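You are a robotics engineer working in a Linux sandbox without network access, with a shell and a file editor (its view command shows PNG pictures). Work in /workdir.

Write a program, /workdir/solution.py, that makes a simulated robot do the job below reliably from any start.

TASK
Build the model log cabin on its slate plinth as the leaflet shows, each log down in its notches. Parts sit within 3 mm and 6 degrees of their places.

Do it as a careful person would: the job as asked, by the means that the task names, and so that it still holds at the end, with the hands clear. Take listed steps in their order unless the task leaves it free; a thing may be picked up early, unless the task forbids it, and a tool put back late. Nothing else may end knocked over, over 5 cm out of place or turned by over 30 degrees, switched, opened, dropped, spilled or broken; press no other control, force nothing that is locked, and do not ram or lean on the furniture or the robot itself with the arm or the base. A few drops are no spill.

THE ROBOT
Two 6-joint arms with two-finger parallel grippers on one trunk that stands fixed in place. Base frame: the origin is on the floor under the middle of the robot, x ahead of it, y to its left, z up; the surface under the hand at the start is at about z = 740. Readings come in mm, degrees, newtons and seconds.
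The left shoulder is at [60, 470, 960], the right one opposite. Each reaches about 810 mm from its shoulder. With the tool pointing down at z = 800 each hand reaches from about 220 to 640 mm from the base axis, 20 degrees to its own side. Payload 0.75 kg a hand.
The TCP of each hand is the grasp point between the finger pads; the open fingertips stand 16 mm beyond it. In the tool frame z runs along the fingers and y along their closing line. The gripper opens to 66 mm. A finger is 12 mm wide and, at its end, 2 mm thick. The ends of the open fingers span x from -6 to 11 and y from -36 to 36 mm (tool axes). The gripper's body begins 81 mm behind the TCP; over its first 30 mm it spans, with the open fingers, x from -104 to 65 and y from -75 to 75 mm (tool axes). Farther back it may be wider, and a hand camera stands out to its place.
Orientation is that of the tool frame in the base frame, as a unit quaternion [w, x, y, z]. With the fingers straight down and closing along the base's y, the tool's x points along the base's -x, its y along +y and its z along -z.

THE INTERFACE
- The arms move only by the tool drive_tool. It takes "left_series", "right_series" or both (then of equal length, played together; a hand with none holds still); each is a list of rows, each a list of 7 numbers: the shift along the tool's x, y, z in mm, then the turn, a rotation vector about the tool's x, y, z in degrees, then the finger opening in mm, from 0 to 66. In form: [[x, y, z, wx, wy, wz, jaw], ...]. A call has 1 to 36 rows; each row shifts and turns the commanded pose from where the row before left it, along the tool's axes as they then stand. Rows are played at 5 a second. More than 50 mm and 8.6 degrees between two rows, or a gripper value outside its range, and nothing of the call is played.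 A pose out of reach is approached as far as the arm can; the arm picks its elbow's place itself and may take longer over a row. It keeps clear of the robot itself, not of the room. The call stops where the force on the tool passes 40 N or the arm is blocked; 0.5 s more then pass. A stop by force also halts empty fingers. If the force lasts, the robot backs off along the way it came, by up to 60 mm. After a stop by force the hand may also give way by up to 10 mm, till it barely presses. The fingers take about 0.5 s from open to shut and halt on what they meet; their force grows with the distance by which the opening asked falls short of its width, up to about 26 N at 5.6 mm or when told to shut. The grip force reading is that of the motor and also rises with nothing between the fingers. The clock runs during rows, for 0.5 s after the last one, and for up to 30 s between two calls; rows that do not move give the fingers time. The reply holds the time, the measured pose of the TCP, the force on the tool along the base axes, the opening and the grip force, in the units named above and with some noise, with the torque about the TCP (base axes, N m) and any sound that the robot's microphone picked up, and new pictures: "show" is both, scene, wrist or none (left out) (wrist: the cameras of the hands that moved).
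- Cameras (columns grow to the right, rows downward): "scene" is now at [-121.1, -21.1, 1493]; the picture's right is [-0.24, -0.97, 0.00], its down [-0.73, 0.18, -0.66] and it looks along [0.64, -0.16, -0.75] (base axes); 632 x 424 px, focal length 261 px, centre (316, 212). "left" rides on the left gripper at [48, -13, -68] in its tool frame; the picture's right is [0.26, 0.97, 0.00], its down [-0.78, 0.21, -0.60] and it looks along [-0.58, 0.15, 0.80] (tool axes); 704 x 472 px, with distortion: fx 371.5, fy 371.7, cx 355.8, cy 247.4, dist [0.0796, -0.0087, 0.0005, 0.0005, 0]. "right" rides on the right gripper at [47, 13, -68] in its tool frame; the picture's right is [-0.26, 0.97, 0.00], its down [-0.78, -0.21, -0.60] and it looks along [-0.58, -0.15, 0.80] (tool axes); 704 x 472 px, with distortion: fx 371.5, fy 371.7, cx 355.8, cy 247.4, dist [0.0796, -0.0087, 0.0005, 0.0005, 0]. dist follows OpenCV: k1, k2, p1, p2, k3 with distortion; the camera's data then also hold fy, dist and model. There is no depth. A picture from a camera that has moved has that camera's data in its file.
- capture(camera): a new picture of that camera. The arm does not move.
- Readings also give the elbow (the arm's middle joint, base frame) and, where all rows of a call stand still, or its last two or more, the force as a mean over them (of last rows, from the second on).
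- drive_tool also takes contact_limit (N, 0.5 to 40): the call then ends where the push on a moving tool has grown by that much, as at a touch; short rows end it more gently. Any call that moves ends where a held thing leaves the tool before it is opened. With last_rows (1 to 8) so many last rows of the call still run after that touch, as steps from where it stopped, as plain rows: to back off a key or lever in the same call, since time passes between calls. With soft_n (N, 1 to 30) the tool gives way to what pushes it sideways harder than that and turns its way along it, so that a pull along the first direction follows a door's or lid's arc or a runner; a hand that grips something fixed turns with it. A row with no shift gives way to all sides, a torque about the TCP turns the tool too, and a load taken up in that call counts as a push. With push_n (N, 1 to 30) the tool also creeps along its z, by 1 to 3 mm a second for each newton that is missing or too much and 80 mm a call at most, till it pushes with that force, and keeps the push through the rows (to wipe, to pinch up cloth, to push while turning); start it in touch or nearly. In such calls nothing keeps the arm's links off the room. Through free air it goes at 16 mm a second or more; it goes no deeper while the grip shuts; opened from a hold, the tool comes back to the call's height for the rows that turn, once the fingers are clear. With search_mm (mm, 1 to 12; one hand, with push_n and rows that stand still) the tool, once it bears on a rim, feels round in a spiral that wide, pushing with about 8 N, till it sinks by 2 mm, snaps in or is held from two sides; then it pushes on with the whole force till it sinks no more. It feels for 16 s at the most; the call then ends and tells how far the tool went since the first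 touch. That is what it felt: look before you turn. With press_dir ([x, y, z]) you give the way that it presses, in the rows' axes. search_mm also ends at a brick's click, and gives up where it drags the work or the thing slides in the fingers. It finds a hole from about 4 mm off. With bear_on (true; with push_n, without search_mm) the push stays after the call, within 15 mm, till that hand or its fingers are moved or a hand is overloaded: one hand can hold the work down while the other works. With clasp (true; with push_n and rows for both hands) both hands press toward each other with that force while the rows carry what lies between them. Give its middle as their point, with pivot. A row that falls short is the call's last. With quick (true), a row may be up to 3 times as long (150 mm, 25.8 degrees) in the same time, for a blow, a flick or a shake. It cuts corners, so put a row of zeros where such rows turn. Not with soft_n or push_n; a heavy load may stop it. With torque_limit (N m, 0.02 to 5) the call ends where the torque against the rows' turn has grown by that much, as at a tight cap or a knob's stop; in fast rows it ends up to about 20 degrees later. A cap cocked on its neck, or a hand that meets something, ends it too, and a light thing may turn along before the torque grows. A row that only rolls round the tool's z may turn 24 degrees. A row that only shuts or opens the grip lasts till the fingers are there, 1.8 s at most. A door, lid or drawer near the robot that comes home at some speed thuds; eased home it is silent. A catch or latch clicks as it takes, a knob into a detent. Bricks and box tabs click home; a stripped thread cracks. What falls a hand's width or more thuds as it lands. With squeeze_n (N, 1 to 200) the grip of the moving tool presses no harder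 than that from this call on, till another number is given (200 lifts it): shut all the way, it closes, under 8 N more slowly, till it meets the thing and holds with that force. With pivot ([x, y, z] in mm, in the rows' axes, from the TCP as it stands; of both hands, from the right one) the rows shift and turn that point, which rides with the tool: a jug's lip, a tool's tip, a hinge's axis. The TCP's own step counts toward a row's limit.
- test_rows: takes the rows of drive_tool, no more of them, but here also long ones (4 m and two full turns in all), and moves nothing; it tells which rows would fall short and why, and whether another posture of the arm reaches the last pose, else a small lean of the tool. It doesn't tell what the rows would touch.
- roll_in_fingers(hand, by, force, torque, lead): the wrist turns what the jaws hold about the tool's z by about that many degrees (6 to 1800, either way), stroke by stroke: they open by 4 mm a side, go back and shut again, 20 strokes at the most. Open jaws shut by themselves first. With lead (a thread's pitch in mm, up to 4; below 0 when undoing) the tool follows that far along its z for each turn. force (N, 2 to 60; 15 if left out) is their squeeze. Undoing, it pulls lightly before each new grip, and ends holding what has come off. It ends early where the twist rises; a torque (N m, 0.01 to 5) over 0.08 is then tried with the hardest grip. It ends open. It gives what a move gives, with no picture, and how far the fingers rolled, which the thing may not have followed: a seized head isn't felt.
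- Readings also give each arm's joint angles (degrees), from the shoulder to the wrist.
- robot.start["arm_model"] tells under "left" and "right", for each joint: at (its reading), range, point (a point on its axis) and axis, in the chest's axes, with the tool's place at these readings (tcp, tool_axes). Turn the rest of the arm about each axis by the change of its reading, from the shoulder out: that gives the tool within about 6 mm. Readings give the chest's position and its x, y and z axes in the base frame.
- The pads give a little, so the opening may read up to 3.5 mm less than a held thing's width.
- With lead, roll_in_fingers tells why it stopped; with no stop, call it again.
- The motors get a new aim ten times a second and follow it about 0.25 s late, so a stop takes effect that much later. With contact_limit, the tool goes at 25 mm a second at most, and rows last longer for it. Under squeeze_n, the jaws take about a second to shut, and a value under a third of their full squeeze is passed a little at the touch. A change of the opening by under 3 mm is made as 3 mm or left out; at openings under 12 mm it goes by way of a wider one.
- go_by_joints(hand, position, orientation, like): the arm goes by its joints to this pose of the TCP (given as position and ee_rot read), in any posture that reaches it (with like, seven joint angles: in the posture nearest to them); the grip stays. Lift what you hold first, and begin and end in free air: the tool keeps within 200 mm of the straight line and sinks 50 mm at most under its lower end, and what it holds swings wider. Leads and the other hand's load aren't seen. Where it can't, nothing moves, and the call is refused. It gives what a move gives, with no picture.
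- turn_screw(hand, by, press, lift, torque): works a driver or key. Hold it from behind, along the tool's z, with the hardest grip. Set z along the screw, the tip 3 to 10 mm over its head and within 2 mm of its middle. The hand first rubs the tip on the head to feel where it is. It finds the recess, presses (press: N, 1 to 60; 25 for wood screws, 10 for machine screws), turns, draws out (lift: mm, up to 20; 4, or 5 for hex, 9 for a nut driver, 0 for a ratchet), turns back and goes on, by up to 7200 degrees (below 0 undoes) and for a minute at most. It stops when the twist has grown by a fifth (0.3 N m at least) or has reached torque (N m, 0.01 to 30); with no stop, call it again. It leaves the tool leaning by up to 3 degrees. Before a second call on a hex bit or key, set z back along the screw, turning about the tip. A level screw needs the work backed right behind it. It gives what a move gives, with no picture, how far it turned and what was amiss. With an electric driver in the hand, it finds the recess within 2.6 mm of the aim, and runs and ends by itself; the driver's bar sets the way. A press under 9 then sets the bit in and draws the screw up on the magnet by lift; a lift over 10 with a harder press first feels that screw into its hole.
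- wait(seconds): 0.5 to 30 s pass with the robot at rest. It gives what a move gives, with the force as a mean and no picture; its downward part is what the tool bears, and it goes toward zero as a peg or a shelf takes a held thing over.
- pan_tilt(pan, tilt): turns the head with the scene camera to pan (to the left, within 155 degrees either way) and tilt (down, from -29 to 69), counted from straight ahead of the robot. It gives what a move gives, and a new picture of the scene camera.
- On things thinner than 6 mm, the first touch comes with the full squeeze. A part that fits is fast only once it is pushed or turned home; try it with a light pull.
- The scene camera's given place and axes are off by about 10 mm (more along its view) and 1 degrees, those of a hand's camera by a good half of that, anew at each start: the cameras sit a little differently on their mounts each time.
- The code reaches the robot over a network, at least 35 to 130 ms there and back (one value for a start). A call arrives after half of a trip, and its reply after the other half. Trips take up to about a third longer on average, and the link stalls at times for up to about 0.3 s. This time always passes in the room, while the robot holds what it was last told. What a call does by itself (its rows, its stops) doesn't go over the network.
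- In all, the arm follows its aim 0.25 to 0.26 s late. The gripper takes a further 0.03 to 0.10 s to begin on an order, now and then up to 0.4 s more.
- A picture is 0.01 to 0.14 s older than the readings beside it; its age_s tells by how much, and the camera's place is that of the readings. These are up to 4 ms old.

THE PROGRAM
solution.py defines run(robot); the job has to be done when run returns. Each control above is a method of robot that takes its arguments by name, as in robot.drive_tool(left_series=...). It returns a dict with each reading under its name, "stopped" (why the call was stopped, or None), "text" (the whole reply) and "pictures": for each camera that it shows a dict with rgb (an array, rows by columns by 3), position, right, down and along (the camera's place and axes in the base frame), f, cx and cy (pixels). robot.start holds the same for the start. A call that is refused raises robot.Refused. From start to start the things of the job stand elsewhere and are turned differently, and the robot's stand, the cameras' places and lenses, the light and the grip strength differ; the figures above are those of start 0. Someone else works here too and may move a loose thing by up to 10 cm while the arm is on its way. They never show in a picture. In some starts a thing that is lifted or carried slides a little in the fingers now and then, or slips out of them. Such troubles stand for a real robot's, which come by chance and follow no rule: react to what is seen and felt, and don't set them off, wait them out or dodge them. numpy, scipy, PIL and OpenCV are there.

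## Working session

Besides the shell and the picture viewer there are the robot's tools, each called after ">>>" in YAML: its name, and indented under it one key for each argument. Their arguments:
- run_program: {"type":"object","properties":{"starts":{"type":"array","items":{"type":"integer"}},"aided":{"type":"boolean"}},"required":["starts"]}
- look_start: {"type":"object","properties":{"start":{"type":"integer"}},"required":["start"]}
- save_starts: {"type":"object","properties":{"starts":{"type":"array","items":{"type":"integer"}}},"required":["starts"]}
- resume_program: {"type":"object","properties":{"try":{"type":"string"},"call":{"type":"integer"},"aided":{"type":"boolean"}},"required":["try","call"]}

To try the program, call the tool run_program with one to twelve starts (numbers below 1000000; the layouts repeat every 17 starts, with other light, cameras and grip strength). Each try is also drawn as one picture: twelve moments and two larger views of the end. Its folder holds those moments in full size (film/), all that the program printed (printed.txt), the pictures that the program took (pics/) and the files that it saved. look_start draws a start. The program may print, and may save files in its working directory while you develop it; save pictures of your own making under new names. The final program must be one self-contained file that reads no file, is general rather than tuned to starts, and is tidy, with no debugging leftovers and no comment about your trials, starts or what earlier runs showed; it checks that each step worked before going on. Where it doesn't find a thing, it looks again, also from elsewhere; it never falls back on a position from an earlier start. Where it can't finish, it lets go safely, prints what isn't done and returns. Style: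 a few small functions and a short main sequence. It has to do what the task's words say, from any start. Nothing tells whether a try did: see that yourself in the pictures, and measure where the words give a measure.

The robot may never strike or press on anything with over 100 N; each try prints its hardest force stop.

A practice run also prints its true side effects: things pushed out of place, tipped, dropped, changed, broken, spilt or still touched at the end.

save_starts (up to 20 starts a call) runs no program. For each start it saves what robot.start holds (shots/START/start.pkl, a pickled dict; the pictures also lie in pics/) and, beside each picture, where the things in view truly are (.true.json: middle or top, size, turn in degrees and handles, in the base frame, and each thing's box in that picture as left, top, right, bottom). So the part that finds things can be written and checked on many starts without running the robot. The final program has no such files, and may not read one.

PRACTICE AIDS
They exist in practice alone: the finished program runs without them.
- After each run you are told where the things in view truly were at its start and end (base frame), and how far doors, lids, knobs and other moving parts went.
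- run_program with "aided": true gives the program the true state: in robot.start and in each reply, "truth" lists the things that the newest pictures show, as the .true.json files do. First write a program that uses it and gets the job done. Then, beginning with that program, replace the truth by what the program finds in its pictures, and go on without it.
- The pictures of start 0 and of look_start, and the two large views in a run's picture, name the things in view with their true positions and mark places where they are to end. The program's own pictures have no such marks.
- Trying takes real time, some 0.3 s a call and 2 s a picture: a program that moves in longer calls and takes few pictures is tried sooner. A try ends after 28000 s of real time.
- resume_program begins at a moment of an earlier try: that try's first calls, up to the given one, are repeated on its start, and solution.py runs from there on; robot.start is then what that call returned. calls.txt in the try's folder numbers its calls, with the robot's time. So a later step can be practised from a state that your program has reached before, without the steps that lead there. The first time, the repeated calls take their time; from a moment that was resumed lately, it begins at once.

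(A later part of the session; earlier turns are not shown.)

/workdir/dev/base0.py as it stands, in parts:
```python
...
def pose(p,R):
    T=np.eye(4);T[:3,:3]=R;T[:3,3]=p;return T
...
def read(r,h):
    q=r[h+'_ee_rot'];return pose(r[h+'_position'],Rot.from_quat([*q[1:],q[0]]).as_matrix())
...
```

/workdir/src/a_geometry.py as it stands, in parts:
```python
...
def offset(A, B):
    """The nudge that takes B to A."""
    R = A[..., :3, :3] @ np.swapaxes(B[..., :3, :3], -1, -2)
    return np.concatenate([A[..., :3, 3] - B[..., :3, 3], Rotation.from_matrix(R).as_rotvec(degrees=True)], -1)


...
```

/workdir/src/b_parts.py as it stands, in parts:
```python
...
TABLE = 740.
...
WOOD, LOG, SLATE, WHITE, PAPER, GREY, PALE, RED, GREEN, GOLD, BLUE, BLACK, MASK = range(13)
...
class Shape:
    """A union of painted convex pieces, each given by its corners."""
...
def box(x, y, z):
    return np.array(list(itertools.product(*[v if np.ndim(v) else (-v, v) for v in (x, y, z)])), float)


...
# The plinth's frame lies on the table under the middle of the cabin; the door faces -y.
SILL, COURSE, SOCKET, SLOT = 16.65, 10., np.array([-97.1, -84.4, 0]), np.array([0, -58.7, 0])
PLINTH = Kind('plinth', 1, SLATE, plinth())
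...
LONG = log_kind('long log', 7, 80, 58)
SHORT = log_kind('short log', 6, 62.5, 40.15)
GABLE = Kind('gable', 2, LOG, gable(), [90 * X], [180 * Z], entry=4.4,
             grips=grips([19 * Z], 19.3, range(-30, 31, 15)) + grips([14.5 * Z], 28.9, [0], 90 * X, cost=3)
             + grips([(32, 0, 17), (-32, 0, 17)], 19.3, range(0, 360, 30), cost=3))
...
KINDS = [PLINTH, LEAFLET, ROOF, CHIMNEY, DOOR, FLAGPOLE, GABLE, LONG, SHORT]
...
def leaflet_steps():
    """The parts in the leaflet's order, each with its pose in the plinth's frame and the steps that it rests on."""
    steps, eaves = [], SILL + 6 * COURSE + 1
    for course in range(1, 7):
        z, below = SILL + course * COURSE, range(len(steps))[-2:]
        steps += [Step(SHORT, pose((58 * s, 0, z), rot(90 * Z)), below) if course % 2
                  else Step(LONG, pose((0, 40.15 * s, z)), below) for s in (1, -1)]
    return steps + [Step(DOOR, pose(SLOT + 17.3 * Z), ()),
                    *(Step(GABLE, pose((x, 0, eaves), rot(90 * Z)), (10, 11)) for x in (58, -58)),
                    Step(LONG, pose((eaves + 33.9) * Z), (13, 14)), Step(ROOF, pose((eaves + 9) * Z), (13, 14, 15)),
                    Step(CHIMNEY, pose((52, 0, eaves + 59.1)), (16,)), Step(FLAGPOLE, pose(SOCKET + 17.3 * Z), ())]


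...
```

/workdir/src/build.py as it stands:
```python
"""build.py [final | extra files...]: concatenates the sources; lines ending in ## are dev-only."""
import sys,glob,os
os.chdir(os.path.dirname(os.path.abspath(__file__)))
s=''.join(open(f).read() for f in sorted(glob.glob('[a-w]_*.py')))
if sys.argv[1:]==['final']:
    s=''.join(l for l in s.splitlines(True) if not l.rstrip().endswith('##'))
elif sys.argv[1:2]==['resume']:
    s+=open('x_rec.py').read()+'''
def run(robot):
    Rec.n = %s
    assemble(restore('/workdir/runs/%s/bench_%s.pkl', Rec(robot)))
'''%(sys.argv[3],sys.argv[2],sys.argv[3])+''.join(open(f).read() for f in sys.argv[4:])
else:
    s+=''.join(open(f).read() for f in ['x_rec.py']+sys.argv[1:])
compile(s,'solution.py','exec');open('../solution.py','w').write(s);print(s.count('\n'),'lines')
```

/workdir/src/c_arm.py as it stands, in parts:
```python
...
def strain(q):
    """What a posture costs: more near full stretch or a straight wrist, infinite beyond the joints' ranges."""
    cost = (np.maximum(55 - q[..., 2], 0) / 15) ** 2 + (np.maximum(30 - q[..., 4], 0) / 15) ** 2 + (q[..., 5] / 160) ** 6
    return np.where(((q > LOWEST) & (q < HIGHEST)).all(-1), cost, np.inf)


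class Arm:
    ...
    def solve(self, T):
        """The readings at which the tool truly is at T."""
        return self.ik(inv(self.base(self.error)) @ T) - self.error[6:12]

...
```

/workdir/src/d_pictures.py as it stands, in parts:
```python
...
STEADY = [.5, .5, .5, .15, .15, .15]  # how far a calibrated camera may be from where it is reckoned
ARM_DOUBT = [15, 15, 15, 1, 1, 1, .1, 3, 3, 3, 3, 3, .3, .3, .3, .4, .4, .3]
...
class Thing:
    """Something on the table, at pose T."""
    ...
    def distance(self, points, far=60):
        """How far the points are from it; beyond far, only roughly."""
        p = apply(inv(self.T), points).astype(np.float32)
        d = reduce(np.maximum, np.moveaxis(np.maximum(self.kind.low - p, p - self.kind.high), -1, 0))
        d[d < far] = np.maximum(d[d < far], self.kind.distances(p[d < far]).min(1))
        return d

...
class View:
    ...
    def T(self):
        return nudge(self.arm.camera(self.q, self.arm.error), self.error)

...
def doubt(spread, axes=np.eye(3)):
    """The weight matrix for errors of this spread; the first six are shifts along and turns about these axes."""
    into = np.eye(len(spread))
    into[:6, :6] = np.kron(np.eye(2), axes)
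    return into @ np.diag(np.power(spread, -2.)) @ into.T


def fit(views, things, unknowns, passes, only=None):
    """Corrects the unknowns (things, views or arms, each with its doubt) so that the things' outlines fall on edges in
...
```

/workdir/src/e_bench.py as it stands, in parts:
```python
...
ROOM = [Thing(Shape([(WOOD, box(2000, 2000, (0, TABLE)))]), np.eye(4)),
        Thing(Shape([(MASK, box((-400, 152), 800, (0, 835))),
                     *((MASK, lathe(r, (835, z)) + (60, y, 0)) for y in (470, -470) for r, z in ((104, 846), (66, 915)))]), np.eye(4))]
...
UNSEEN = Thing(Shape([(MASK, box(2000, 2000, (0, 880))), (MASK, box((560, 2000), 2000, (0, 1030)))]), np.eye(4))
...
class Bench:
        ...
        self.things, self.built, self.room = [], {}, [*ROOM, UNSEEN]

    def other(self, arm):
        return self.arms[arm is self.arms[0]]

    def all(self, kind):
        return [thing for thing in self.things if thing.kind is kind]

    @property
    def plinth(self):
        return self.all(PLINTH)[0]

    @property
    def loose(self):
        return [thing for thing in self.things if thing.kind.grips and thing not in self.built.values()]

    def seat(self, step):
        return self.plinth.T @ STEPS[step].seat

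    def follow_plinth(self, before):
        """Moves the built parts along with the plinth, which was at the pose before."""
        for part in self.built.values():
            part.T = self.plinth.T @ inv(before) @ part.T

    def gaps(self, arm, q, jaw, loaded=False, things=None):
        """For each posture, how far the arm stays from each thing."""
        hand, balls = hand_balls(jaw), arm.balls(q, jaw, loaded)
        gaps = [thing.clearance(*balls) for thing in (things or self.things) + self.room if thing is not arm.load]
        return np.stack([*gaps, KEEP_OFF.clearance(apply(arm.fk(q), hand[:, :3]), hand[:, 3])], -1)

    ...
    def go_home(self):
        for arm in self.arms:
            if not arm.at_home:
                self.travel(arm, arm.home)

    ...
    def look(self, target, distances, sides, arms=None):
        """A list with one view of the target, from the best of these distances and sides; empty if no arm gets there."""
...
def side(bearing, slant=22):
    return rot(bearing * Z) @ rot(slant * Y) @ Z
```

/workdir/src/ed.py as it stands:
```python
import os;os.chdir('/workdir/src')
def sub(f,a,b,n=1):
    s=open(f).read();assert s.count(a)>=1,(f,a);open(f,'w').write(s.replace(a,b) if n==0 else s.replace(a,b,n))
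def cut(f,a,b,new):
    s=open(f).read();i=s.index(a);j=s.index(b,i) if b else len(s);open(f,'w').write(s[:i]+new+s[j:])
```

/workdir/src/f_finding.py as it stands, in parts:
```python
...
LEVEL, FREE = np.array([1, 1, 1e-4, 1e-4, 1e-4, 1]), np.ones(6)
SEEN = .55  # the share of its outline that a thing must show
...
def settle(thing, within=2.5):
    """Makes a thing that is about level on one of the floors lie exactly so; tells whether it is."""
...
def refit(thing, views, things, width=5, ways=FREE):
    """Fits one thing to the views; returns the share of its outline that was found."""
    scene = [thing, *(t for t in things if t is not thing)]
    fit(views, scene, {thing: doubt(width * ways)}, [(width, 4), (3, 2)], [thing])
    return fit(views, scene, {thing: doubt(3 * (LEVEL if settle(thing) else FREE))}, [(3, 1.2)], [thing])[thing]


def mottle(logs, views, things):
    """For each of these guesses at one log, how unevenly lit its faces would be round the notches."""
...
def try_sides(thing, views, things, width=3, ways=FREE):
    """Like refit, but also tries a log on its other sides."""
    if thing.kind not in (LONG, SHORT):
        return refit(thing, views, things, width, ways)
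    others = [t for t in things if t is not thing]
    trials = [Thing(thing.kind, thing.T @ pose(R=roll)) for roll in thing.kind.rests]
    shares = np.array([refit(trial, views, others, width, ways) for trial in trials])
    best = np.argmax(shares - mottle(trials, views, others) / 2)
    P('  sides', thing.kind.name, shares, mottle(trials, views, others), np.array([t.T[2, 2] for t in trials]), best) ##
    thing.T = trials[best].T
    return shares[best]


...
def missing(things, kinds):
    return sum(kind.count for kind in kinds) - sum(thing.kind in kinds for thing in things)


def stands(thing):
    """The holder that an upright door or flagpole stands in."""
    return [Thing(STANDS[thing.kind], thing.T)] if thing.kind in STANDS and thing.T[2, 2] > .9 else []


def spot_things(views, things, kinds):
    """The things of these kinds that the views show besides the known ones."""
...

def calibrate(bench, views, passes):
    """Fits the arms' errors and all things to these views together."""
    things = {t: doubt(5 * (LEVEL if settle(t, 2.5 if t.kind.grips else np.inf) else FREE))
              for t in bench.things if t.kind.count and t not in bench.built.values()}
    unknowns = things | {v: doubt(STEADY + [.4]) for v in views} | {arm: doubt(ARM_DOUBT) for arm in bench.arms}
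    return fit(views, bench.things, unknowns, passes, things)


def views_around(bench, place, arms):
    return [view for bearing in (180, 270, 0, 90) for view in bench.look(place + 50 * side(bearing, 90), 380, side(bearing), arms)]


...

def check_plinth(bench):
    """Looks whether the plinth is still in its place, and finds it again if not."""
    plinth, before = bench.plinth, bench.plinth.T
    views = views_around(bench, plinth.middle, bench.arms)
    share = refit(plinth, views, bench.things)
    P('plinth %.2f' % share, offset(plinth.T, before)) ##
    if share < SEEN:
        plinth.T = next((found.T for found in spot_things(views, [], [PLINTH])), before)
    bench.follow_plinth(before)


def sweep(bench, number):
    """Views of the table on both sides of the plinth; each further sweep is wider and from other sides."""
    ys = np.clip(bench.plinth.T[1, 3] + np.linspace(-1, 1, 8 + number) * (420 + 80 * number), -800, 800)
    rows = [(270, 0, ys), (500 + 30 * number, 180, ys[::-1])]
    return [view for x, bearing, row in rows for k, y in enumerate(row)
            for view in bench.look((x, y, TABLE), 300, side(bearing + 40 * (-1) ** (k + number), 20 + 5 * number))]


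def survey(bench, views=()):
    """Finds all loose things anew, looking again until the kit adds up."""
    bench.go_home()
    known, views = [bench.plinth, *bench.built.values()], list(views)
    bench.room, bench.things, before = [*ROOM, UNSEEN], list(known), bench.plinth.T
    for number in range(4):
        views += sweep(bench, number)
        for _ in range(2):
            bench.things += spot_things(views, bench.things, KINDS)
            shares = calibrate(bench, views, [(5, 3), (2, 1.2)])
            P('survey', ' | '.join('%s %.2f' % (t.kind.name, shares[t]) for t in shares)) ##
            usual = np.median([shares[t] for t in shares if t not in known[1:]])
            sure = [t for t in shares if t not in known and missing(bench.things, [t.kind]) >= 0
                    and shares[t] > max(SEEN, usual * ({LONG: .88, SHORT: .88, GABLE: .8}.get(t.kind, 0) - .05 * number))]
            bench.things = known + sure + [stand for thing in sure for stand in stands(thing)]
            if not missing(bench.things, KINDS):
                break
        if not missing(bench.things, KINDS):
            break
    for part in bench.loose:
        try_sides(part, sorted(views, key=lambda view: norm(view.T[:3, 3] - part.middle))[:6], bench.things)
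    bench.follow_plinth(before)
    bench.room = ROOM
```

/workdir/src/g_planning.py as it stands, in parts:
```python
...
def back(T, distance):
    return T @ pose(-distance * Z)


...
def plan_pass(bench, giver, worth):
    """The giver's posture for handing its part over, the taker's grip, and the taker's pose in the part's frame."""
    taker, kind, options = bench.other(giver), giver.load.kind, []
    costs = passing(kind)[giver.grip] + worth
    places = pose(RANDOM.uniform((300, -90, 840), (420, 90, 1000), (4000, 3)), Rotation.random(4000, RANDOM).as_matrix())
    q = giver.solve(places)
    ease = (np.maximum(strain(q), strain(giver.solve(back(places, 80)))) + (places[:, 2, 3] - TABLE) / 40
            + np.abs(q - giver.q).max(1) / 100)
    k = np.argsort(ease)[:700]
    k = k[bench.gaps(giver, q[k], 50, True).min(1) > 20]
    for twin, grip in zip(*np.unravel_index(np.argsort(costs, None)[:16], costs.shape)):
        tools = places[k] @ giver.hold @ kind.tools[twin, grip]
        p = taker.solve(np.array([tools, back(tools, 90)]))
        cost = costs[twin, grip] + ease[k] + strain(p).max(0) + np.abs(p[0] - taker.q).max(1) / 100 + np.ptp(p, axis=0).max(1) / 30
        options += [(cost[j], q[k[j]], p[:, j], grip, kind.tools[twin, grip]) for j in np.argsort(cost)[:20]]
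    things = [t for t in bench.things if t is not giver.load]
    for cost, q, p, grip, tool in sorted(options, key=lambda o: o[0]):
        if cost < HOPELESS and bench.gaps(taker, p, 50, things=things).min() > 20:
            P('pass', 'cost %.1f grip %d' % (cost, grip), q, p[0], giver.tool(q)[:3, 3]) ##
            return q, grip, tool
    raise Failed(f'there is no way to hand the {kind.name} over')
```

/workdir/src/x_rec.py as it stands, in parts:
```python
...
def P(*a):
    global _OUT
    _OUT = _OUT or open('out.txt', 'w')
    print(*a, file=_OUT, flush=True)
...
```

```bash
cd /workdir/dev; cat > t44.py <<'E'
import re,glob,sys,numpy as np
np.set_printoptions(precision=2,suppress=True,linewidth=200)
M={0:[],1:[]}
for d in sorted(sum([glob.glob('/workdir/runs/%s*'%p) for p in sys.argv[1:]],[])):
    L=open(d+'/out.txt').read().splitlines()
    for i,l in enumerate(L):
        if l.startswith('  sides'):
            a=[np.array(x.split(),float) for x in re.findall(r'\[([^\]]*)\]',l)];pick=L[i-1].startswith('plan')
            sc=a[0]-a[1]/2;f=np.abs(a[2]).argmax();m=sc[f]-np.delete(sc,f).max();M[pick].append(m)
            if m<.06: print(d[-7:],'L%d'%(int(d.split('start')[1])%17),'pick' if pick else 'surv',l[8:13],np.roll(a[0],-f),np.roll(a[1]-a[1][f],-f),np.roll(a[2],-f),'%.2f'%m,L[i+1].split('call')[-1] if pick else '')
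for k in M: print(k,len(M[k]),np.percentile(M[k],[5,10,25,50,75]))
E
python t44.py 025 024
```

```text
start13 L13 surv short [0.77 0.77 0.55 0.77] [0.   0.06 0.02 0.02] [ 1.    0.71  0.   -0.71] 0.01 
start13 L13 pick long  [0.03 0.03 0.05 0.03] [ 0.   -0.24 -0.26  0.01] [ 1.    0.71  0.04 -0.71] -0.15  197
start13 L13 surv short [0.79 0.78 0.54 0.78] [0.   0.07 0.05 0.06] [ 1.    0.71 -0.   -0.71] 0.04 
_start8 L8 surv long  [0.77 0.71 0.7  0.78] [0.   0.06 0.25 0.01] [ 1.    0.71  0.   -0.71] -0.01 
_start8 L8 surv long  [0.78 0.73 0.71 0.73] [0.   0.   0.37 0.12] [ 1.    0.71 -0.   -0.71] 0.05 
start18 L1 surv long  [0.76 0.76 0.69 0.69] [0.   0.04 0.46 0.  ] [ 1.    0.71 -0.   -0.71] 0.02 
start18 L1 pick long  [0.81 0.81 0.69 0.81] [0.   0.11 0.38 0.06] [-1.    0.71  0.   -0.71] 0.03  478
start18 L1 pick long  [0.82 0.82 0.66 0.81] [ 0.   -0.02  0.07 -0.18] [-1.   -0.71 -0.    0.71] -0.08  486
start18 L1 surv long  [0.78 0.75 0.7  0.74] [ 0.   -0.03  0.23 -0.05] [ 1.    0.71 -0.   -0.71] 0.02 
start18 L1 pick long  [0.82 0.81 0.63 0.81] [ 0.   -0.01  0.1  -0.07] [ 1.    0.71  0.   -0.71] -0.03  597
start18 L1 pick long  [0.81 0.81 0.65 0.8 ] [ 0.   -0.03  0.06 -0.07] [-1.   -0.71 -0.    0.71] -0.02  605
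start18 L1 pick long  [0.82 0.81 0.65 0.8 ] [ 0.   -0.07  0.04 -0.08] [ 1.    0.71  0.   -0.71] -0.02  676
start18 L1 pick long  [0.81 0.81 0.67 0.81] [ 0.   -0.05  0.02 -0.15] [-1.   -0.71 -0.    0.71] -0.08  684
start18 L1 pick long  [0.82 0.81 0.65 0.82] [ 0.   -0.07  0.02 -0.08] [ 1.    0.71 -0.   -0.71] -0.04  755
start18 L1 pick long  [0.82 0.8  0.66 0.82] [ 0.   -0.07  0.12  0.  ] [-1.   -0.71  0.    0.71] -0.02  763
start19 L2 surv long  [0.78 0.78 0.66 0.75] [0.   0.11 0.22 0.15] [ 1.    0.71  0.   -0.71] 0.05 
start20 L3 surv long  [0.68 0.69 0.69 0.67] [ 0.   -0.53 -1.44 -0.04] [ 1.    0.71  0.   -0.71] -0.73 
start20 L3 surv long  [0.8  0.79 0.67 0.79] [0.   0.07 0.09 0.08] [ 1.    0.74  0.01 -0.66] 0.05 
start20 L3 surv long  [0.77 0.73 0.68 0.71] [0.   0.02 0.33 0.07] [ 1.    0.71  0.   -0.71] 0.05 
start20 L3 pick long  [0.67 0.71 0.72 0.69] [ 0.   -0.44 -1.4  -0.28] [-1.   -0.71 -0.   -0.71] -0.75  1083
start21 L4 surv long  [0.78 0.72 0.68 0.73] [ 0.   -0.1   0.39  0.15] [ 1.    0.71 -0.   -0.71] 0.01 
start21 L4 surv short [0.77 0.78 0.62 0.78] [0.   0.07 0.25 0.14] [ 1.    0.71 -0.   -0.71] 0.02 
start22 L5 surv short [0.76 0.76 0.58 0.77] [ 0.   -0.03 -0.06  0.06] [ 1.    0.7  -0.01 -0.71] -0.02 
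start24 L7 surv short [0.79 0.78 0.59 0.78] [0.   0.05 0.19 0.15] [ 1.    0.71 -0.   -0.71] 0.04 
start24 L7 surv short [0.78 0.78 0.64 0.76] [0.   0.08 0.26 0.17] [ 1.    0.71  0.   -0.71] 0.04 
start24 L7 pick short [0.02 0.02 0.02 0.02] [ 0.   -0.17  0.    0.06] [ 1.    0.71 -0.   -0.71] -0.08  361
start24 L7 surv long  [0.73 0.73 0.66 0.74] [0.   0.03 0.27 0.11] [ 1.    0.71 -0.   -0.71] 0.01 
start26 L9 surv short [0.78 0.78 0.6  0.78] [0.   0.07 0.06 0.06] [ 1.    0.71  0.   -0.71] 0.03 
start28 L11 surv long  [0.78 0.79 0.66 0.75] [0.   0.12 0.36 0.29] [-0.98  0.88  0.48 -0.53] 0.05 
start28 L11 surv long  [0.78 0.68 0.78 0.78] [ 0.   -0.57 -2.11 -0.08] [ 1.    0.71 -0.   -0.71] -1.05 
start28 L11 surv long  [0.78 0.75 0.69 0.78] [0.   0.05 0.2  0.2 ] [ 1.    0.71 -0.   -0.71] 0.06 
start28 L11 surv short [0.77 0.77 0.58 0.77] [ 0.    0.01  0.06 -0.06] [ 1.    0.71  0.   -0.71] -0.03 
start28 L11 pick long  [0.8  0.8  0.62 0.79] [ 0.   -0.1   0.15  0.05] [ 1.    0.71  0.   -0.71] -0.05  199
start28 L11 pick long  [0.8  0.8  0.61 0.79] [ 0.    0.05  0.14 -0.01] [-1.   -0.71 -0.    0.71] 0.01  489
start28 L11 surv long  [0.76 0.72 0.78 0.76] [ 0.   -0.42 -1.88 -0.07] [ 1.    0.71 -0.   -0.71] -0.96 
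start28 L11 pick long  [0.67 0.69 0.73 0.67] [ 0.   -0.33 -1.6  -0.13] [-1.   -0.71 -0.   -0.71] -0.86  1269
start31 L14 surv short [0.75 0.75 0.58 0.74] [0.   0.02 0.32 0.19] [ 1.    0.71 -0.   -0.71] 0.01 
start31 L14 surv long  [0.77 0.79 0.61 0.79] [0.   0.08 0.09 0.07] [ 1.    0.7  -0.   -0.71] 0.02 
0 217 [0.02 0.05 0.1  0.15 0.23]
1 152 [-0.03  0.08  0.23  0.36  0.45]
```

```bash
cd /workdir/runs; for d in 025_start20 025_start28 025_start21 025_start22 025_start24 025_start26 025_start31; do echo == $d; sed -n '/STEP 18/,$p' $d/out.txt | grep -E "^plan|^pass|SUNK|aim:|INSPECT 18" | cut -c1-210; done
```

```text
== 025_start20
plan right flagpole [ 476.83 -121.19  749.3 ] cost 1.0 grip 1 jaw 24 [ 39.15  55.65  54.47   2.94  68.53 -74.39] [ 0. -0. -1.] cant 0
  aim: vs nominal [-4.11  0.05 -1.07 -0.21 -2.06 -0.03] seat [0. 0. 0. 0. 0. 0.] part [ 1.98  3.44 51.3   2.5   0.28  0.47] rise 51.5
  SUNK -0.7 caught 1 [-0.12  0.29  0.   -0.03  0.04  0.56]
  aim: vs nominal [-4.28  0.11 -0.76 -0.33 -2.03 -0.04] seat [0. 0. 0. 0. 0. 0.] part [ 0.48  0.11 -0.47 -0.08  0.12 -0.46] rise -0.5
INSPECT 18 flagpole 0.74 0.78 [ 0.48 -0.15  0.34 -2.87 -2.58 -0.63] off 4.0 rise 0.6 call 1400
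== 025_start28
plan right flagpole [503.47 -10.56 749.3 ] cost 2.2 grip 23 jaw 24 [48.17 57.62 48.66 -6.93 43.9  11.59] [ 0.38  0.32 -0.87] cant 0
  aim: vs nominal [-2.15  0.07  1.1  -0.03 -0.94  0.01] seat [0. 0. 0. 0. 0. 0.] part [-1.73  1.86 43.71  0.08  0.16  0.  ] rise 43.7
  SUNK -0.2 caught 1 [-1.25 -0.1   0.   -0.11 -0.09 -0.  ]
  aim: vs nominal [-1.16  0.07  0.62 -0.05 -0.29  0.  ] seat [0. 0. 0. 0. 0. 0.] part [-0.49 -0.24 -0.1   0.03 -0.65  0.04] rise -0.0
INSPECT 18 flagpole 0.73 0.77 [ 0.33  0.4  -0.22  0.62 -3.67  0.31] off 3.9 rise 0.0 call 1601
plan right flagpole [ 487.65 -141.03  755.57] cost 1.0 grip 21 jaw 24 [38.86 48.71 59.18 -3.36 60.73 12.68] [ 0.16  0.1  -0.98] cant 0
  aim: vs nominal [-2.9   0.02 -2.59  0.12 -2.03 -0.02] seat [0. 0. 0. 0. 0. 0.] part [-0.12  1.24 49.12 -0.5   1.48 -0.66] rise 49.2
  SUNK 0.1 caught 2 [-2.11 -0.48  0.   -0.29  0.48  0.  ]
  aim: vs nominal [-1.46 -0.   -2.89  0.18 -1.16 -0.02] seat [0. 0. 0. 0. 0. 0.] part [-0.64 -0.06 -0.12  0.13 -0.29  0.08] rise -0.1
INSPECT 18 flagpole 0.70 0.77 [ 0.02 -0.19 -0.56 -0.15 -0.82  0.45] off 1.1 rise -0.5 call 1785
INSPECT 18 flagpole 0.70 0.77 [ 0.17 -0.25 -0.51 -0.11 -0.87  0.63] off 1.0 rise -0.4 call 1798
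== 025_start21
plan right flagpole [513.83   7.59 749.3 ] cost 2.3 grip 5 jaw 24 [ 46.44  62.52  46.65   5.    39.88 -12.32] [ 0.29  0.4  -0.87] cant 0
  aim: vs nominal [-0.35 -0.14  0.68 -0.02  1.36 -0.01] seat [0. 0. 0. 0. 0. 0.] part [ 3.17  0.02 51.52 -1.29 -0.14 -0.29] rise 51.6
  SUNK 0.2 caught 1 [0.24 0.7  0.   0.09 0.27 0.1 ]
  aim: vs nominal [-0.75 -0.05  1.1  -0.13  1.24  0.02] seat [0. 0. 0. 0. 0. 0.] part [ 0.57 -0.1   0.28  0.32 -0.31  0.1 ] rise 0.3
INSPECT 18 flagpole 0.72 0.76 [ 0.43  0.12 -0.06 -0.02 -0.06 -0.2 ] off 0.4 rise -0.1 call 1512
INSPECT 18 flagpole 0.72 0.75 [ 0.43  0.05  0.17 -0.03 -0.06 -0.41] off 0.4 rise 0.2 call 1525
== 025_start22
plan right flagpole [ 469.75 -106.26  749.3 ] cost 1.1 grip 21 jaw 24 [40.62 46.58 64.94  2.73 54.31 -4.91] [ 0.19  0.18 -0.97] cant 0
  aim: vs nominal [ 0.79 -0.15  0.28 -0.05  0.96 -0.02] seat [0. 0. 0. 0. 0. 0.] part [-0.54  6.32 52.76  1.03  0.53 -0.04] rise 52.8
  SUNK -0.8 caught 1 [-3.12 -0.    0.   -0.3   0.5   0.07]
  aim: vs nominal [ 2.38 -0.09 -0.19 -0.01  1.77 -0.03] seat [0. 0. 0. 0. 0. 0.] part [ 0.18 -1.24 -0.84  0.28 -0.08  0.02] rise -0.8
INSPECT 18 flagpole 0.76 0.81 [ 0.2  -0.34 -0.31  0.4  -0.09 -0.43] off 0.9 rise -0.3 call 1511
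INSPECT 18 flagpole 0.75 0.80 [ 0.33 -0.43 -0.51  0.33 -0.11 -0.5 ] off 1.0 rise -0.5 call 1525
== 025_start24
plan right flagpole [477.29  32.72 749.3 ] cost 2.0 grip 5 jaw 24 [51.13 60.88 49.93 -5.66 39.88 16.78] [ 0.37  0.34 -0.87] cant 0
  aim: vs nominal [ 0.87  0.11  0.3  -0.11  1.21  0.  ] seat [0. 0. 0. 0. 0. 0.] part [-3.    1.94 54.55 -1.07  0.04  0.64] rise 54.6
  SUNK 0.6 caught 1 [-0.4  -0.6   0.   -0.19  0.04  0.04]
  aim: vs nominal [ 1.2   0.32  0.12 -0.37  1.86  0.05] seat [0. 0. 0. 0. 0. 0.] part [-0.16 -0.07  0.42 -0.34  0.17  0.03] rise 0.4
INSPECT 18 flagpole 0.74 0.76 [-0.16  0.3   0.35  0.18  0.49  0.06] off 0.5 rise 0.4 call 1742
INSPECT 18 flagpole 0.74 0.76 [-0.16  0.25  0.25  0.17  0.5  -0.03] off 0.5 rise 0.3 call 1755
== 025_start26
plan right flagpole [457.3    8.99 749.3 ] cost 1.8 grip 5 jaw 24 [49.96 58.51 54.22  2.34 39.6  -4.61] [ 0.3   0.4  -0.87] cant 0
  aim: vs nominal [-0.89  0.07  2.83  0.02 -0.46  0.01] seat [0. 0. 0. 0. 0. 0.] part [ 0.97  1.09 50.43  0.1  -0.04 -0.31] rise 50.4
  SUNK 0.1 caught 1 [-0.28  0.41  0.    0.22  0.43 -0.2 ]
  aim: vs nominal [-1.12  0.1   2.68 -0.03 -0.29  0.03] seat [0. 0. 0. 0. 0. 0.] part [ 0.74  0.17  0.03  0.19 -0.34  0.31] rise 0.1
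INSPECT 18 flagpole 0.74 0.77 [ 0.19  0.32  0.25 -0.29  0.02  0.27] off 0.7 rise 0.3 call 1615
INSPECT 18 flagpole 0.76 0.79 [ 0.39  0.21  0.4  -0.35  0.06  0.1 ] off 0.9 rise 0.4 call 1630
== 025_start31
plan left flagpole [537.5   93.63 749.3 ] cost 1.5 grip 3 jaw 24 [-41.81  59.23  49.46   6.86  54.11 -10.12] [ 0.22 -0.13 -0.97] cant 0
  aim: vs nominal [-0.56 -0.02 -0.89  0.14  0.66  0.03] seat [0. 0. 0. 0. 0. 0.] part [-3.72 -2.36 50.69 -1.36  1.3  -0.31] rise 50.8
  SUNK 1.4 caught 1 [-0.58  0.37  0.    0.29 -0.13 -0.11]
  aim: vs nominal [ 0.6  -0.   -0.94 -0.04  0.88  0.05] seat [0. 0. 0. 0. 0. 0.] part [-0.38 -0.01  0.51 -0.07 -0.01  0.2 ] rise 0.5
INSPECT 18 flagpole 0.75 0.80 [-0.05  0.12  0.08 -0.03  0.05  0.02] off 0.2 rise 0.1 call 1583
INSPECT 18 flagpole 0.75 0.80 [-0.03  0.13  0.05 -0.02  0.01 -0.11] off 0.2 rise 0.0 call 1598
```

```bash
cd /workdir/runs; for d in 025_start20 025_start28; do echo == $d; sed -n '/STEP 18/,$p' $d/out.txt | grep -m1 -B6 -A18 SUNK | cut -c1-170; done
```

```text
== 025_start20
    sink 1.4 -> 4.8 owed 0.0 caught 0 [ 0.63  0.7   0.    0.05 -0.42 -0.43] [-0.04 -0.68] [-0.5, 1.0, 2.5]
    sink 1.4 -> 2.7 owed 0.0 caught 0 [ 0.88  0.55  0.    0.04 -0.43 -0.34] [-0.04 -0.68] [0.0, 1.3, 2.4]
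    sink 1.4 -> 0.5 owed 0.0 caught 0 [ 0.61  0.44  0.   -0.06 -0.2  -0.35] [-0.04 -0.68] [0.8, 0.6, 2.5]
    sink 1.4 -> -0.5 owed 0.0 caught 0 [ 0.74  0.52  0.   -0.06 -0.2  -0.25] [-0.04 -0.68] [0.2, -0.2, 4.3]
    sink 1.4 -> -0.6 owed 1.3 caught 0 [ 0.53  0.66  0.    0.07 -0.08  0.67] [-0.04 -0.68] [-2.2, -1.6, 6.6]
    sink 1.4 -> -0.7 owed 2.6 caught 0 [-0.12  0.29  0.   -0.03  0.04  0.56] [-0.04 -0.68] [-2.5, -2.4, 10.5]
  SUNK -0.7 caught 1 [-0.12  0.29  0.   -0.03  0.04  0.56]
  cabin 0.75 [ 0.12 -0.19 -0.1  -0.11  0.11 -0.04] [-0.56 -0.71  0.92  0.18 -0.25 -0.01]
  hold 0.66 0.66 [-0.17  0.06  0.31 -0.13  0.03 -0.01] call 1384
  aim: vs nominal [-4.28  0.11 -0.76 -0.33 -2.03 -0.04] seat [0. 0. 0. 0. 0. 0.] part [ 0.48  0.11 -0.47 -0.08  0.12 -0.46] rise -0.5
    slack [-0. -1. -0.] [-0.2  -1.36 -0.93 -0.01  1.04 -0.33] [ 313.3  -219.5   831.11]
    slack [-0. -1. -0.] [-0.21 -1.52 -0.87 -0.    0.89 -0.36] [ 313.32 -219.41  831.92]
    slack [-0. -1. -0.] [-0.13 -1.52 -0.98 -0.09  0.97 -0.22] [ 313.6  -219.51  833.1 ]
    creep 3.0 -> 5.2 owed 0.0 [-0.97 -0.63  0.05 -0.41  0.4  -0.08]
    creep 3.0 -> 1.9 owed 0.0 [ 0.01 -0.27  0.   -0.39  0.42 -0.06]
    creep 1.9 -> -0.8 owed 0.0 [ 0.2  -0.04 -0.01 -0.5   0.43 -0.16]
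    creep 22.5 -> 15.4 owed 0.0 [ 2.9   2.04 -0.14  0.21 -0.23 -0.26]
    creep 15.4 -> 0.1 owed 0.0 [-0.36 -0.19  0.02 -0.04  0.1  -0.13]
INSPECT 18 flagpole 0.74 0.78 [ 0.48 -0.15  0.34 -2.87 -2.58 -0.63] off 4.0 rise 0.6 call 1400
TROUBLE a flagpole is out of place call 1400 
plinth 0.78 [-0.19 -0.16 -0.   -0.   -0.   -0.02]
INSPECT 17 chimney 0.78 0.81 [-0.75  1.09 -0.69 -0.19  0.13  1.2 ] off 1.5 rise -0.6 call 1421
INSPECT 12 door 0.62 0.77 [ 0.41 -0.61  0.31 -0.26 -0.01  0.1 ] off 0.7 rise 0.3 call 1428
  explain | leaflet 15054/16324 0.83 [ 578. -318.  745.] [-0.  0.  1.]
  explain
== 025_start28
    sink 1.4 -> 3.3 owed 0.0 caught 0 [-0.32  0.6   0.    0.07 -0.28 -0.12] [ 0.29 -0.35] [1.7, -0.2, 2.3]
    sink 1.4 -> 2.4 owed 0.0 caught 0 [-0.25  0.56  0.    0.1  -0.27 -0.22] [ 0.29 -0.35] [2.2, 0.5, 2.6]
    sink 1.4 -> 0.4 owed 0.0 caught 0 [-0.27  0.8   0.    0.1  -0.26 -0.21] [ 0.29 -0.35] [2.5, 0.5, 3.1]
    sink 1.4 -> -0.2 owed 0.8 caught 0 [-0.3   0.38  0.   -0.06 -0.31 -0.03] [ 0.29 -0.35] [0.2, -0.9, 4.3]
    sink 1.4 -> -0.2 owed 2.2 caught 0 [-0.92  0.14  0.   -0.08 -0.2  -0.02] [ 0.29 -0.35] [-1.6, -1.3, 6.7]
    sink 0.6 -> -0.2 owed 2.8 caught 0 [-1.25 -0.1   0.   -0.11 -0.09 -0.  ] [ 0.29 -0.35] [-0.6, -0.4, 5.3]
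  SUNK -0.2 caught 1 [-1.25 -0.1   0.   -0.11 -0.09 -0.  ]
  cabin 0.79 [ 0.09  0.64  0.1   0.06 -0.02  0.02] [ 0.24 -1.18  3.6   0.54  0.27 -0.06]
  hold 0.70 0.70 [ 0.99 -0.   -0.49 -0.02  0.65 -0.01] call 1583
  aim: vs nominal [-1.16  0.07  0.62 -0.05 -0.29  0.  ] seat [0. 0. 0. 0. 0. 0.] part [-0.49 -0.24 -0.1   0.03 -0.65  0.04] rise -0.0
    slack [ 0. -1.  1.] [ 0.44 -1.4  -0.29  0.01  0.16  0.14] [ 487.04 -144.56  871.31]
    slack [ 0. -1.  0.] [ 0.44 -1.66 -0.32 -0.09  0.09  0.21] [ 486.63 -144.65  871.01]
    slack [ 0. -1.  0.] [ 0.45 -1.85 -0.47 -0.37  0.13  0.42] [ 485.84 -144.74  870.73]
    slack [ 0. -1.  0.] [ 0.44 -2.15 -0.38 -0.32  0.05  0.24] [ 486.03 -144.64  870.83]
    slack [ 0. -1.  0.] [ 0.46 -2.02 -0.38 -0.24  0.16  0.38] [ 486.95 -144.25  874.72]
    creep 3.1 -> 6.1 owed 0.0 [-0.53 -0.94 -0.52 -0.6   0.45  0.02]
    creep 3.0 -> 3.1 owed 0.0 [-0.56 -0.81 -0.49 -0.6   0.45  0.01]
    creep 3.0 -> 0.1 owed 0.0 [-0.07  0.14  0.   -0.61  0.45  0.01]
    creep 22.5 -> 11.9 owed 0.0 [-1.84 -0.16 -0.91 -0.33  0.12 -0.  ]
    creep 11.9 -> 0.2 owed 0.0 [-1.39 -0.35 -0.75 -0.23  0.14 -0.  ]
INSPECT 18 flagpole 0.73 0.77 [ 0.33  0.4  -0.22  0.62 -3.67  0.31] off 3.9 rise 0.0 call 1601
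TROUBLE a flagpole is out of place call 1601 
plinth 0.77 [ 0.05 -0.38  0.   -0.    0.    0.02]
INSPECT 17 chimney 0.80 0.80 [-0.54 -0.2  -0.45 -0.06 -0.26  0.16] off 0.8 rise -0.4 call 1621
INSPECT 12 door 0.70 0.77 [ 0.06 -0.34  0.8   0.61 -0.31  0.35] off 1.0 rise 0.9 call 1627
```

```bash
cd /workdir/runs; grep -H TROUBLE 01[5-9]*/out.txt 02*/out.txt | sed 's/out.txt:TROUBLE//' | cut -c1-120; grep -c "^STEP" 01[5-9]*/out.txt 02*/out.txt | tr '\n' ' ' | sed 's/.out.txt//g'
```

```text
016_start0/ the long log is not where it was call 827
016_start0/ no clear way for the left arm call 905
017_start0/ a long log is out of place call 990
017_start0/ the long log does not go in call 1620
017_start0/ the long log does not go in call 1813
017_start0/ the long log does not go in call 1996
018_start4/ the plinth is not where it was call 667
018_start4/ the plinth is not where it was call 677
019_start10/ the fingers missed the long log call 299
019_start10/ the fingers missed the short log call 532
019_start10/ the left hand lost its part call 790
019_start13/ there is no way to grip the short log call 776
019_start13/ there is no way to grip the short log call 884
019_start13/ there is no way to grip the short log call 992
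019_start13/ there is no way to grip the short log call 1100
019_start13/ there is no way to grip the short log call 1208
019_start3/ there is no way to grip the short log call 783
019_start3/ there is no way to grip the short log call 891
019_start3/ there is no way to grip the short log call 999
019_start3/ there is no way to grip the short log call 1107
019_start3/ there is no way to grip the short log call 1215
019_start6/ the fingers missed the long log call 351
019_start6/ the fingers missed the long log call 386
019_start6/ the fingers missed the long log call 696
019_start6/ the long log does not go in call 1078
019_start6/ the long log does not go in call 1139
019_start7/ there is no way to grip the short log call 866
019_start7/ there is no way to grip the short log call 973
019_start7/ there is no way to grip the gable call 1525
019_start7/ there is no way to grip the gable call 1638
019_start7/ there is no way to grip the gable call 1751
019_start8/ there is no way to grip the short log call 797
019_start8/ there is no way to grip the short log call 905
019_start8/ there is no way to grip the short log call 1013
019_start8/ there is no way to grip the short log call 1121
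019_start8/ there is no way to grip the short log call 1229
024_start13/ the long log is not where it was call 197 
024_start8/ the fingers missed the long log call 299 
025_start18/ the long log is not where it was call 491 
025_start18/ the long log is not where it was call 610 
025_start18/ the long log is not where it was call 689 
025_start18/ the long log is not where it was call 768 
025_start19/ a chimney is out of place call 1327 
025_start19/ no chimney is to be seen call 1521 
025_start19/ no roof is to be seen call 1713 
025_start19/ no roof is to be seen call 1905 
025_start19/ no roof is to be seen call 2096 
025_start19/ no roof is to be seen call 2289 
025_start20/ a flagpole is out of place call 1400 
025_start20/ no flagpole is to be seen call 1594 
025_start20/ no flagpole is to be seen call 1788 
025_start20/ no flagpole is to be seen call 1981 
025_start22/ the door is not where it was call 911 
025_start24/ the short log is not where it was call 361 
025_start24/ the left hand lost its part call 689 
025_start26/ the left arm stopped: stopped in row 2 (left hand): the force on the tool passed its limit at 43 N (the rea
025_start26/ the door is not where it was call 984 
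025_start28/ the left hand lost its part call 875 
025_start28/ a flagpole is out of place call 1601 
015_start0:0 015_start1:0 016_start0:13 017_start0:4 018_start1:2 018_start2:10 018_start4:10 018_start5:2 019_start10:22 019_start13:14 019_start3:14 019_start6:15 019_start7:19 019_start8:14 020_start8:0 021_start8:0 022_start8:0 024_start13:10 024_start8:10 025_start17:5 025_start18:10 025_start19:23 025_start20:22 025_start21:19 025_start22:20 025_start23:0 025_start24:21 025_start26:21 025_start28:21 025_start29:0 025_start31:19 
```

```bash
cd /workdir/runs; for d in 019_start10 025_start24 025_start28; do echo == $d; grep -B9 "lost its part" $d/out.txt | cut -c1-150; grep -A400 "lost its part" $d/out.txt | grep -m1 -A3 "^STEP"| cut -c1-170; done; echo; grep -B14 "TROUBLE" 024_start8/out.txt | cut -c1-150; echo; grep -h "aim: vs nominal" 025*/out.txt 024*/out.txt | python3 -c "
import sys,re,numpy as np
A=np.array([np.array(re.findall(r'\[([^\]]*)\]',l)[0].split(),float) for l in sys.stdin]);np.set_printoptions(suppress=True,precision=1)
print(len(A));print(A[(np.abs(A[:,:3]).max(1)>5)|(np.abs(A[:,3:]).max(1)>5)])"
```

```text
== 019_start10
right_finger_gap: 66.0
right_grip_force: 0.1
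right_joint angles: [27.6, -6.2, 0.0, 112.4, 0.1, 73.5, 27.4]
right_elbow: [84.2, -458.0, 1264.9]
left joints allow a turn about the tool's z of: [120.0, -220.0]
chest position: [0.1, 0.0, 959.9]
chest axes: [[1.0, 0.0, 0.0], [0.0, 1.0, 0.0], [0.0, 0.0, 1.0]]
head pan, tilt: [-22.1, 57.9]
stopped in row 1 (left hand): the held thing left the tool; the commanded pose is now the measured one
TROUBLE the left hand lost its part call 790
STEP 7 long log call 848 time 1381.3 cpu 192 12:48:18
plan left long log [485.71 137.94 758.65] cost 12.1 grip 45 jaw 36 [-33.66  57.38  64.35  -1.35  58.98  52.85] [ 0. -0. -1.]
  sides long log [0.81 0.81 0.68 0.81] [-4.83 -3.8  -3.78 -3.87] [ 1.    0.65 -0.01 -0.71] 0
  seen 0.81 [ 0.28  0.12 -0.    0.    0.   -0.13] call 851
== 025_start24
right_finger_gap: 65.8
right_grip_force: 0.0
right_joint angles: [28.4, -6.1, 0.0, 112.6, -0.1, 73.3, 28.0]
right_elbow: [84.0, -457.2, 1265.0]
left joints allow a turn about the tool's z of: [130.0, -220.0]
chest position: [-0.1, 0.2, 960.1]
chest axes: [[1.0, 0.0, 0.0], [0.0, 1.0, 0.0], [0.0, 0.0, 1.0]]
head pan, tilt: [-8.3, 56.3]
stopped in row 4 (left hand): the held thing left the tool; the commanded pose is now the measured one
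TROUBLE the left hand lost its part call 689 
STEP 7 long log call 756 time 1247.0 cpu 233 21:04:57
plan left long log [385.58 204.99 758.65] cost 12.1 grip 85 jaw 36 [-45.08  47.33  84.85   3.23  47.88  44.89] [ 0. -0. -1.] cant 0
  sides long log [0.8  0.8  0.65 0.79] [-5.13 -3.86 -3.92 -3.95] [ 1.    0.71  0.   -0.71] 0
  seen 0.80 [ 0.63  0.05 -0.    0.    0.   -0.11] call 760
== 025_start28
right_finger_gap: 65.9
right_grip_force: 0.0
right_joint angles: [28.3, -5.8, 0.0, 112.0, -0.1, 73.4, 28.1]
right_elbow: [86.0, -456.1, 1264.1]
left joints allow a turn about the tool's z of: [120.0, -220.0]
chest position: [0.0, -0.0, 960.1]
chest axes: [[1.0, 0.0, 0.0], [0.0, 1.0, 0.0], [0.0, 0.0, 1.0]]
head pan, tilt: [-9.3, 63.7]
stopped in row 3 (left hand): the held thing left the tool; the commanded pose is now the measured one
TROUBLE the left hand lost its part call 875 
STEP 11 long log call 941 time 1466.6 cpu 188 21:08:07
plan left long log [398.24 155.88 758.65] cost 12.1 grip 85 jaw 36 [-45.07  52.5   74.19  -2.08  52.55  44.41] [-0. -0. -1.] cant 0
  sides long log [0.82 0.81 0.66 0.8 ] [-4.85 -4.54 -4.19 -4.36] [ 1.    0.71  0.   -0.71] 0
  seen 0.82 [ 0.13  0.52 -0.    0.   -0.   -0.02] call 945

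    creep 3.0 -> 3.0 owed 0.0 [-0.9  -0.68 -0.18 -0.57 -0.01  0.08]
    creep 3.0 -> 0.3 owed 0.0 [-0.7  -0.39 -0.11 -0.58 -0.01  0.16]
  gap 0.0 19.7
    slack [-0. -1.  1.] [ 0.36 -1.24 -0.33 -0.23  0.43  0.27] [267.78  60.62 767.74]
    slack [-0. -1.  1.] [ 0.26 -1.48 -0.03  0.18  0.14  0.15] [267.45  59.92 767.82]
    slack [-0. -1.  1.] [ 0.31 -1.72  0.05 -0.03  0.12  0.25] [267.26  59.63 767.73]
    slack [-0. -1.  0.] [ 0.29 -1.94  0.02  0.03 -0.14  0.17] [266.74  58.84 767.73]
    slack [-0. -1.  0.] [ 0.28 -2.07 -0.27  0.06  0.12  0.16] [266.65  58.44 767.73]
    creep 3.3 -> 7.4 owed 0.0 [1.81 0.79 0.21 0.   0.   0.  ]
    creep 3.0 -> 4.9 owed 0.0 [ 1.94  0.14  0.04  0.16 -0.   -0.01]
    creep 3.0 -> 1.6 owed 0.0 [ 1.96 -0.83 -0.23  0.17  0.   -0.09]
    creep 1.6 -> -0.7 owed 0.0 [ 2.45 -0.38 -0.11  0.01  0.   -0.09]
    creep 30.0 -> 18.7 owed 0.0 [ 0.48 -1.61 -0.44 -0.26  0.08 -0.2 ]
    creep 18.7 -> 0.0 owed 0.0 [-0.33 -3.   -0.82 -0.11  0.27 -0.53]
TROUBLE the fingers missed the long log call 299 

370
[[-6.7 -0.  -1.9 -0.1  6.6 -0.1]
 [-6.6 -0.  -2.4 -0.   6.8  0.1]
 [-7.  -0.2  1.   0.  -4.5  0.1]
 [-7.  -0.2  0.5  0.3 -4.3  0.1]
 [ 1.2 -0.   9.9  0.  -1.1  0.4]
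 [ 0.6 -0.1 10.1 -0.3 -0.5  0.5]
 [-1.  -0.   6.8 -0.1 -0.4  0.5]
 [-0.9 -0.3  6.7  0.2 -0.8  0.6]
 [-2.1 -0.2  5.3 -0.1 -0.3  0. ]]
```

```bash
cd /workdir/src; cp -r /workdir/src /workdir/dev/src_025; cat > /tmp/e1.py <<'E'
import sys;sys.path.insert(0,'/workdir/src')
from ed import *
# heights
sub('b_parts.py',"16.65, 10., np","16.65, 9.95, np")
sub('b_parts.py',"6 * COURSE + 1\n","6 * COURSE + .8\n")
sub('b_parts.py',"pose(SLOT + 17.3 * Z)","pose(SLOT + 17.6 * Z)")
sub('b_parts.py',"eaves + 33.9","eaves + 33.65");sub('b_parts.py',"eaves + 9)","eaves + 8.9)");sub('b_parts.py',"eaves + 59.1","eaves + 59")
# bench
sub('e_bench.py',"GAZES =","SITE = Shape([(MASK, box(120, (-107, 83), (0, 185)))])  # the room that the finished cabin takes\nGAZES =")
sub('e_bench.py',"""    @property
    def loose(self):""","""    @property
    def cabin(self):
        return [self.plinth, *self.built.values()]

    @property
    def loose(self):""")
cut('e_bench.py',"    def follow_plinth","    def gaps","")
# finding
sub('f_finding.py',"""    best = np.argmax(shares - mottle(trials, views, others) / 2)
""","""    likely = [.1 * (abs(trial.T[2, 1]) < .38) + .05 * (trial is trials[0]) for trial in trials]
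    best = np.argmax(shares + likely - mottle(trials, views, others) / 2)
""")
cut('f_finding.py',"def calibrate","def views_around",'''def calibrate(bench, views, passes):
    """Fits all things that aren't built in to these views; before the building has begun, also the arms' errors."""
    fixed = bench.cabin + bench.arms if bench.built else []
    things = {t: doubt(5 * (LEVEL if settle(t, 2.5 if t.kind.grips else np.inf) else FREE))
              for t in bench.things if t.kind.count and t not in fixed}
    arms = {arm: doubt(ARM_DOUBT) for arm in bench.arms if arm not in fixed}
    return fit(views, bench.things, things | arms | {view: doubt(STEADY + [.4]) for view in views}, passes, things)


''')
cut('f_finding.py',"def check_plinth","def sweep",'''def check_plinth(bench):
    """Looks whether the plinth is still in its place, and finds it again if not; returns the views."""
    plinth, before = bench.plinth, bench.plinth.T
    views = views_around(bench, plinth.middle, bench.arms)
    share = refit(plinth, views, bench.things)
    P('plinth %.2f' % share, offset(plinth.T, before)) ##
    if share < SEEN:
        plinth.T = next((found.T for found in spot_things(views, [], [PLINTH])), before)
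    for part in bench.built.values():
        part.T = plinth.T @ inv(before) @ part.T
    return views


''')
cut('f_finding.py',"def sweep",None,'''def sweep(bench, number):
    """Views of the table on both sides of the plinth; each further sweep is wider and from other sides."""
    ys = np.clip(bench.plinth.T[1, 3] + np.linspace(-1, 1, 8 + number) * (420 + 80 * number), -800, 800)
    rows = [(270, 0, ys), (500 + 30 * number, 180, ys[::-1])]
    bench.room = [*ROOM, UNSEEN, Thing(SITE, bench.plinth.T)]
    try:
        return [view for x, bearing, row in rows for k, y in enumerate(row)
                for view in bench.look((x, y, TABLE), 300, side(bearing + 40 * (-1) ** (k + number), 20 + 5 * number))]
    finally:
        bench.room = ROOM


def take_stock(bench, views, lenience):
    """Adds the things that the views show, and keeps those whose outlines bear them out."""
    bench.things += spot_things(views, bench.things, KINDS)
    shares = calibrate(bench, views, [(5, 3), (2, 1.2)])
    P('survey', ' | '.join('%s %.2f' % (t.kind.name, shares[t]) for t in shares if t not in bench.cabin and t.kind.count)) ##
    usual = np.median([shares[t] for t in bench.loose] or 0)
    sure = [t for t in shares if t not in bench.cabin and missing(bench.things, [t.kind]) >= 0
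            and shares[t] > max(SEEN, usual * {LONG: .88, SHORT: .88, GABLE: .8}.get(t.kind, 0)) - lenience]
    bench.things = bench.cabin + sure + [stand for thing in sure for stand in stands(thing)]


def survey(bench, views):
    """Finds all loose things anew, looking again until the kit adds up."""
    bench.go_home()
    bench.things = bench.cabin + [t for t in bench.loose if Thing(SITE, bench.plinth.T).distance([t.middle]) < 0]
    for attempt in range(8):
        views += [] if attempt % 2 else sweep(bench, attempt // 2)
        take_stock(bench, views, .04 * (attempt // 2))
        if not missing(bench.things, KINDS):
            break
    for part in bench.loose:
        try_sides(part, sorted(views, key=lambda view: norm(view.T[:3, 3] - part.middle))[:6], bench.things)
''')
# planning
sub('g_planning.py',"""    q = giver.solve(places)
    ease = (np.maximum(strain(q), strain(giver.solve(back(places, 80)))) + (places[:, 2, 3] - TABLE) / 40
            + np.abs(q - giver.q).max(1) / 100)
    k = np.argsort(ease)[:700]
    k = k[bench.gaps(giver, q[k], 50, True).min(1) > 20]
""","""    q, away = giver.solve(places), giver.solve(back(places, 80))
    ease = np.maximum(strain(q), strain(away)) + (places[:, 2, 3] - TABLE) / 40 + np.abs(q - giver.q).max(1) / 100
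    k = np.argsort(ease)[:700]
    k = k[bench.gaps(giver, np.array([q[k], away[k]]), 50, True).min((0, 2)) > 28]
""")
sub('g_planning.py',"things=things).min() > 20","things=things).min() > 28")
E
python /tmp/e1.py; python build.py; cat /workdir/dev/t43.py | head -30; grep -h "^pass" /workdir/runs/025*/out.txt | awk '{print $3}' | sort -n | awk '{a[NR]=$1} END {print NR, a[1], a[int(NR/2)], a[int(NR*.9)], a[NR]}'
```

```text
1601 lines
import sys;sys.path.insert(0,'/workdir/dev')
from off import *
run='025_start26'
n=max(k for k in shots(run) if k<912);b,v=view_at(run,n);print(n)
for i,(nm,k,r) in enumerate(records(run)):
    if 900<=i<=913 and nm=='drive_tool':
        for a in b.arms: a.read(r)
        R,L=b.arms;(c,rr),(d,ll)=R.balls(R.q,R.gap),L.balls(L.q,L.gap)
        D=cdist(c,d)-rr[:,None]-ll;j=np.unravel_index(D.argmin(),D.shape)
        print(i,'%.1f'%D.min(),'right ball',apply(inv(R.pose),c[j[0]]),'left ball',apply(inv(L.pose),d[j[1]]),r['left_wrist_force'],r['right_wrist_force'],L.q,b.gaps(L,L.q,L.gap).min(),b.gaps(L,L.q,L.gap)[-3:])
print(inv(R.pose)@L.pose,L.pose,L.elbow_and_wrist(L.q),sep='\n')
23 13.4 14.7 15.4 18.4
```

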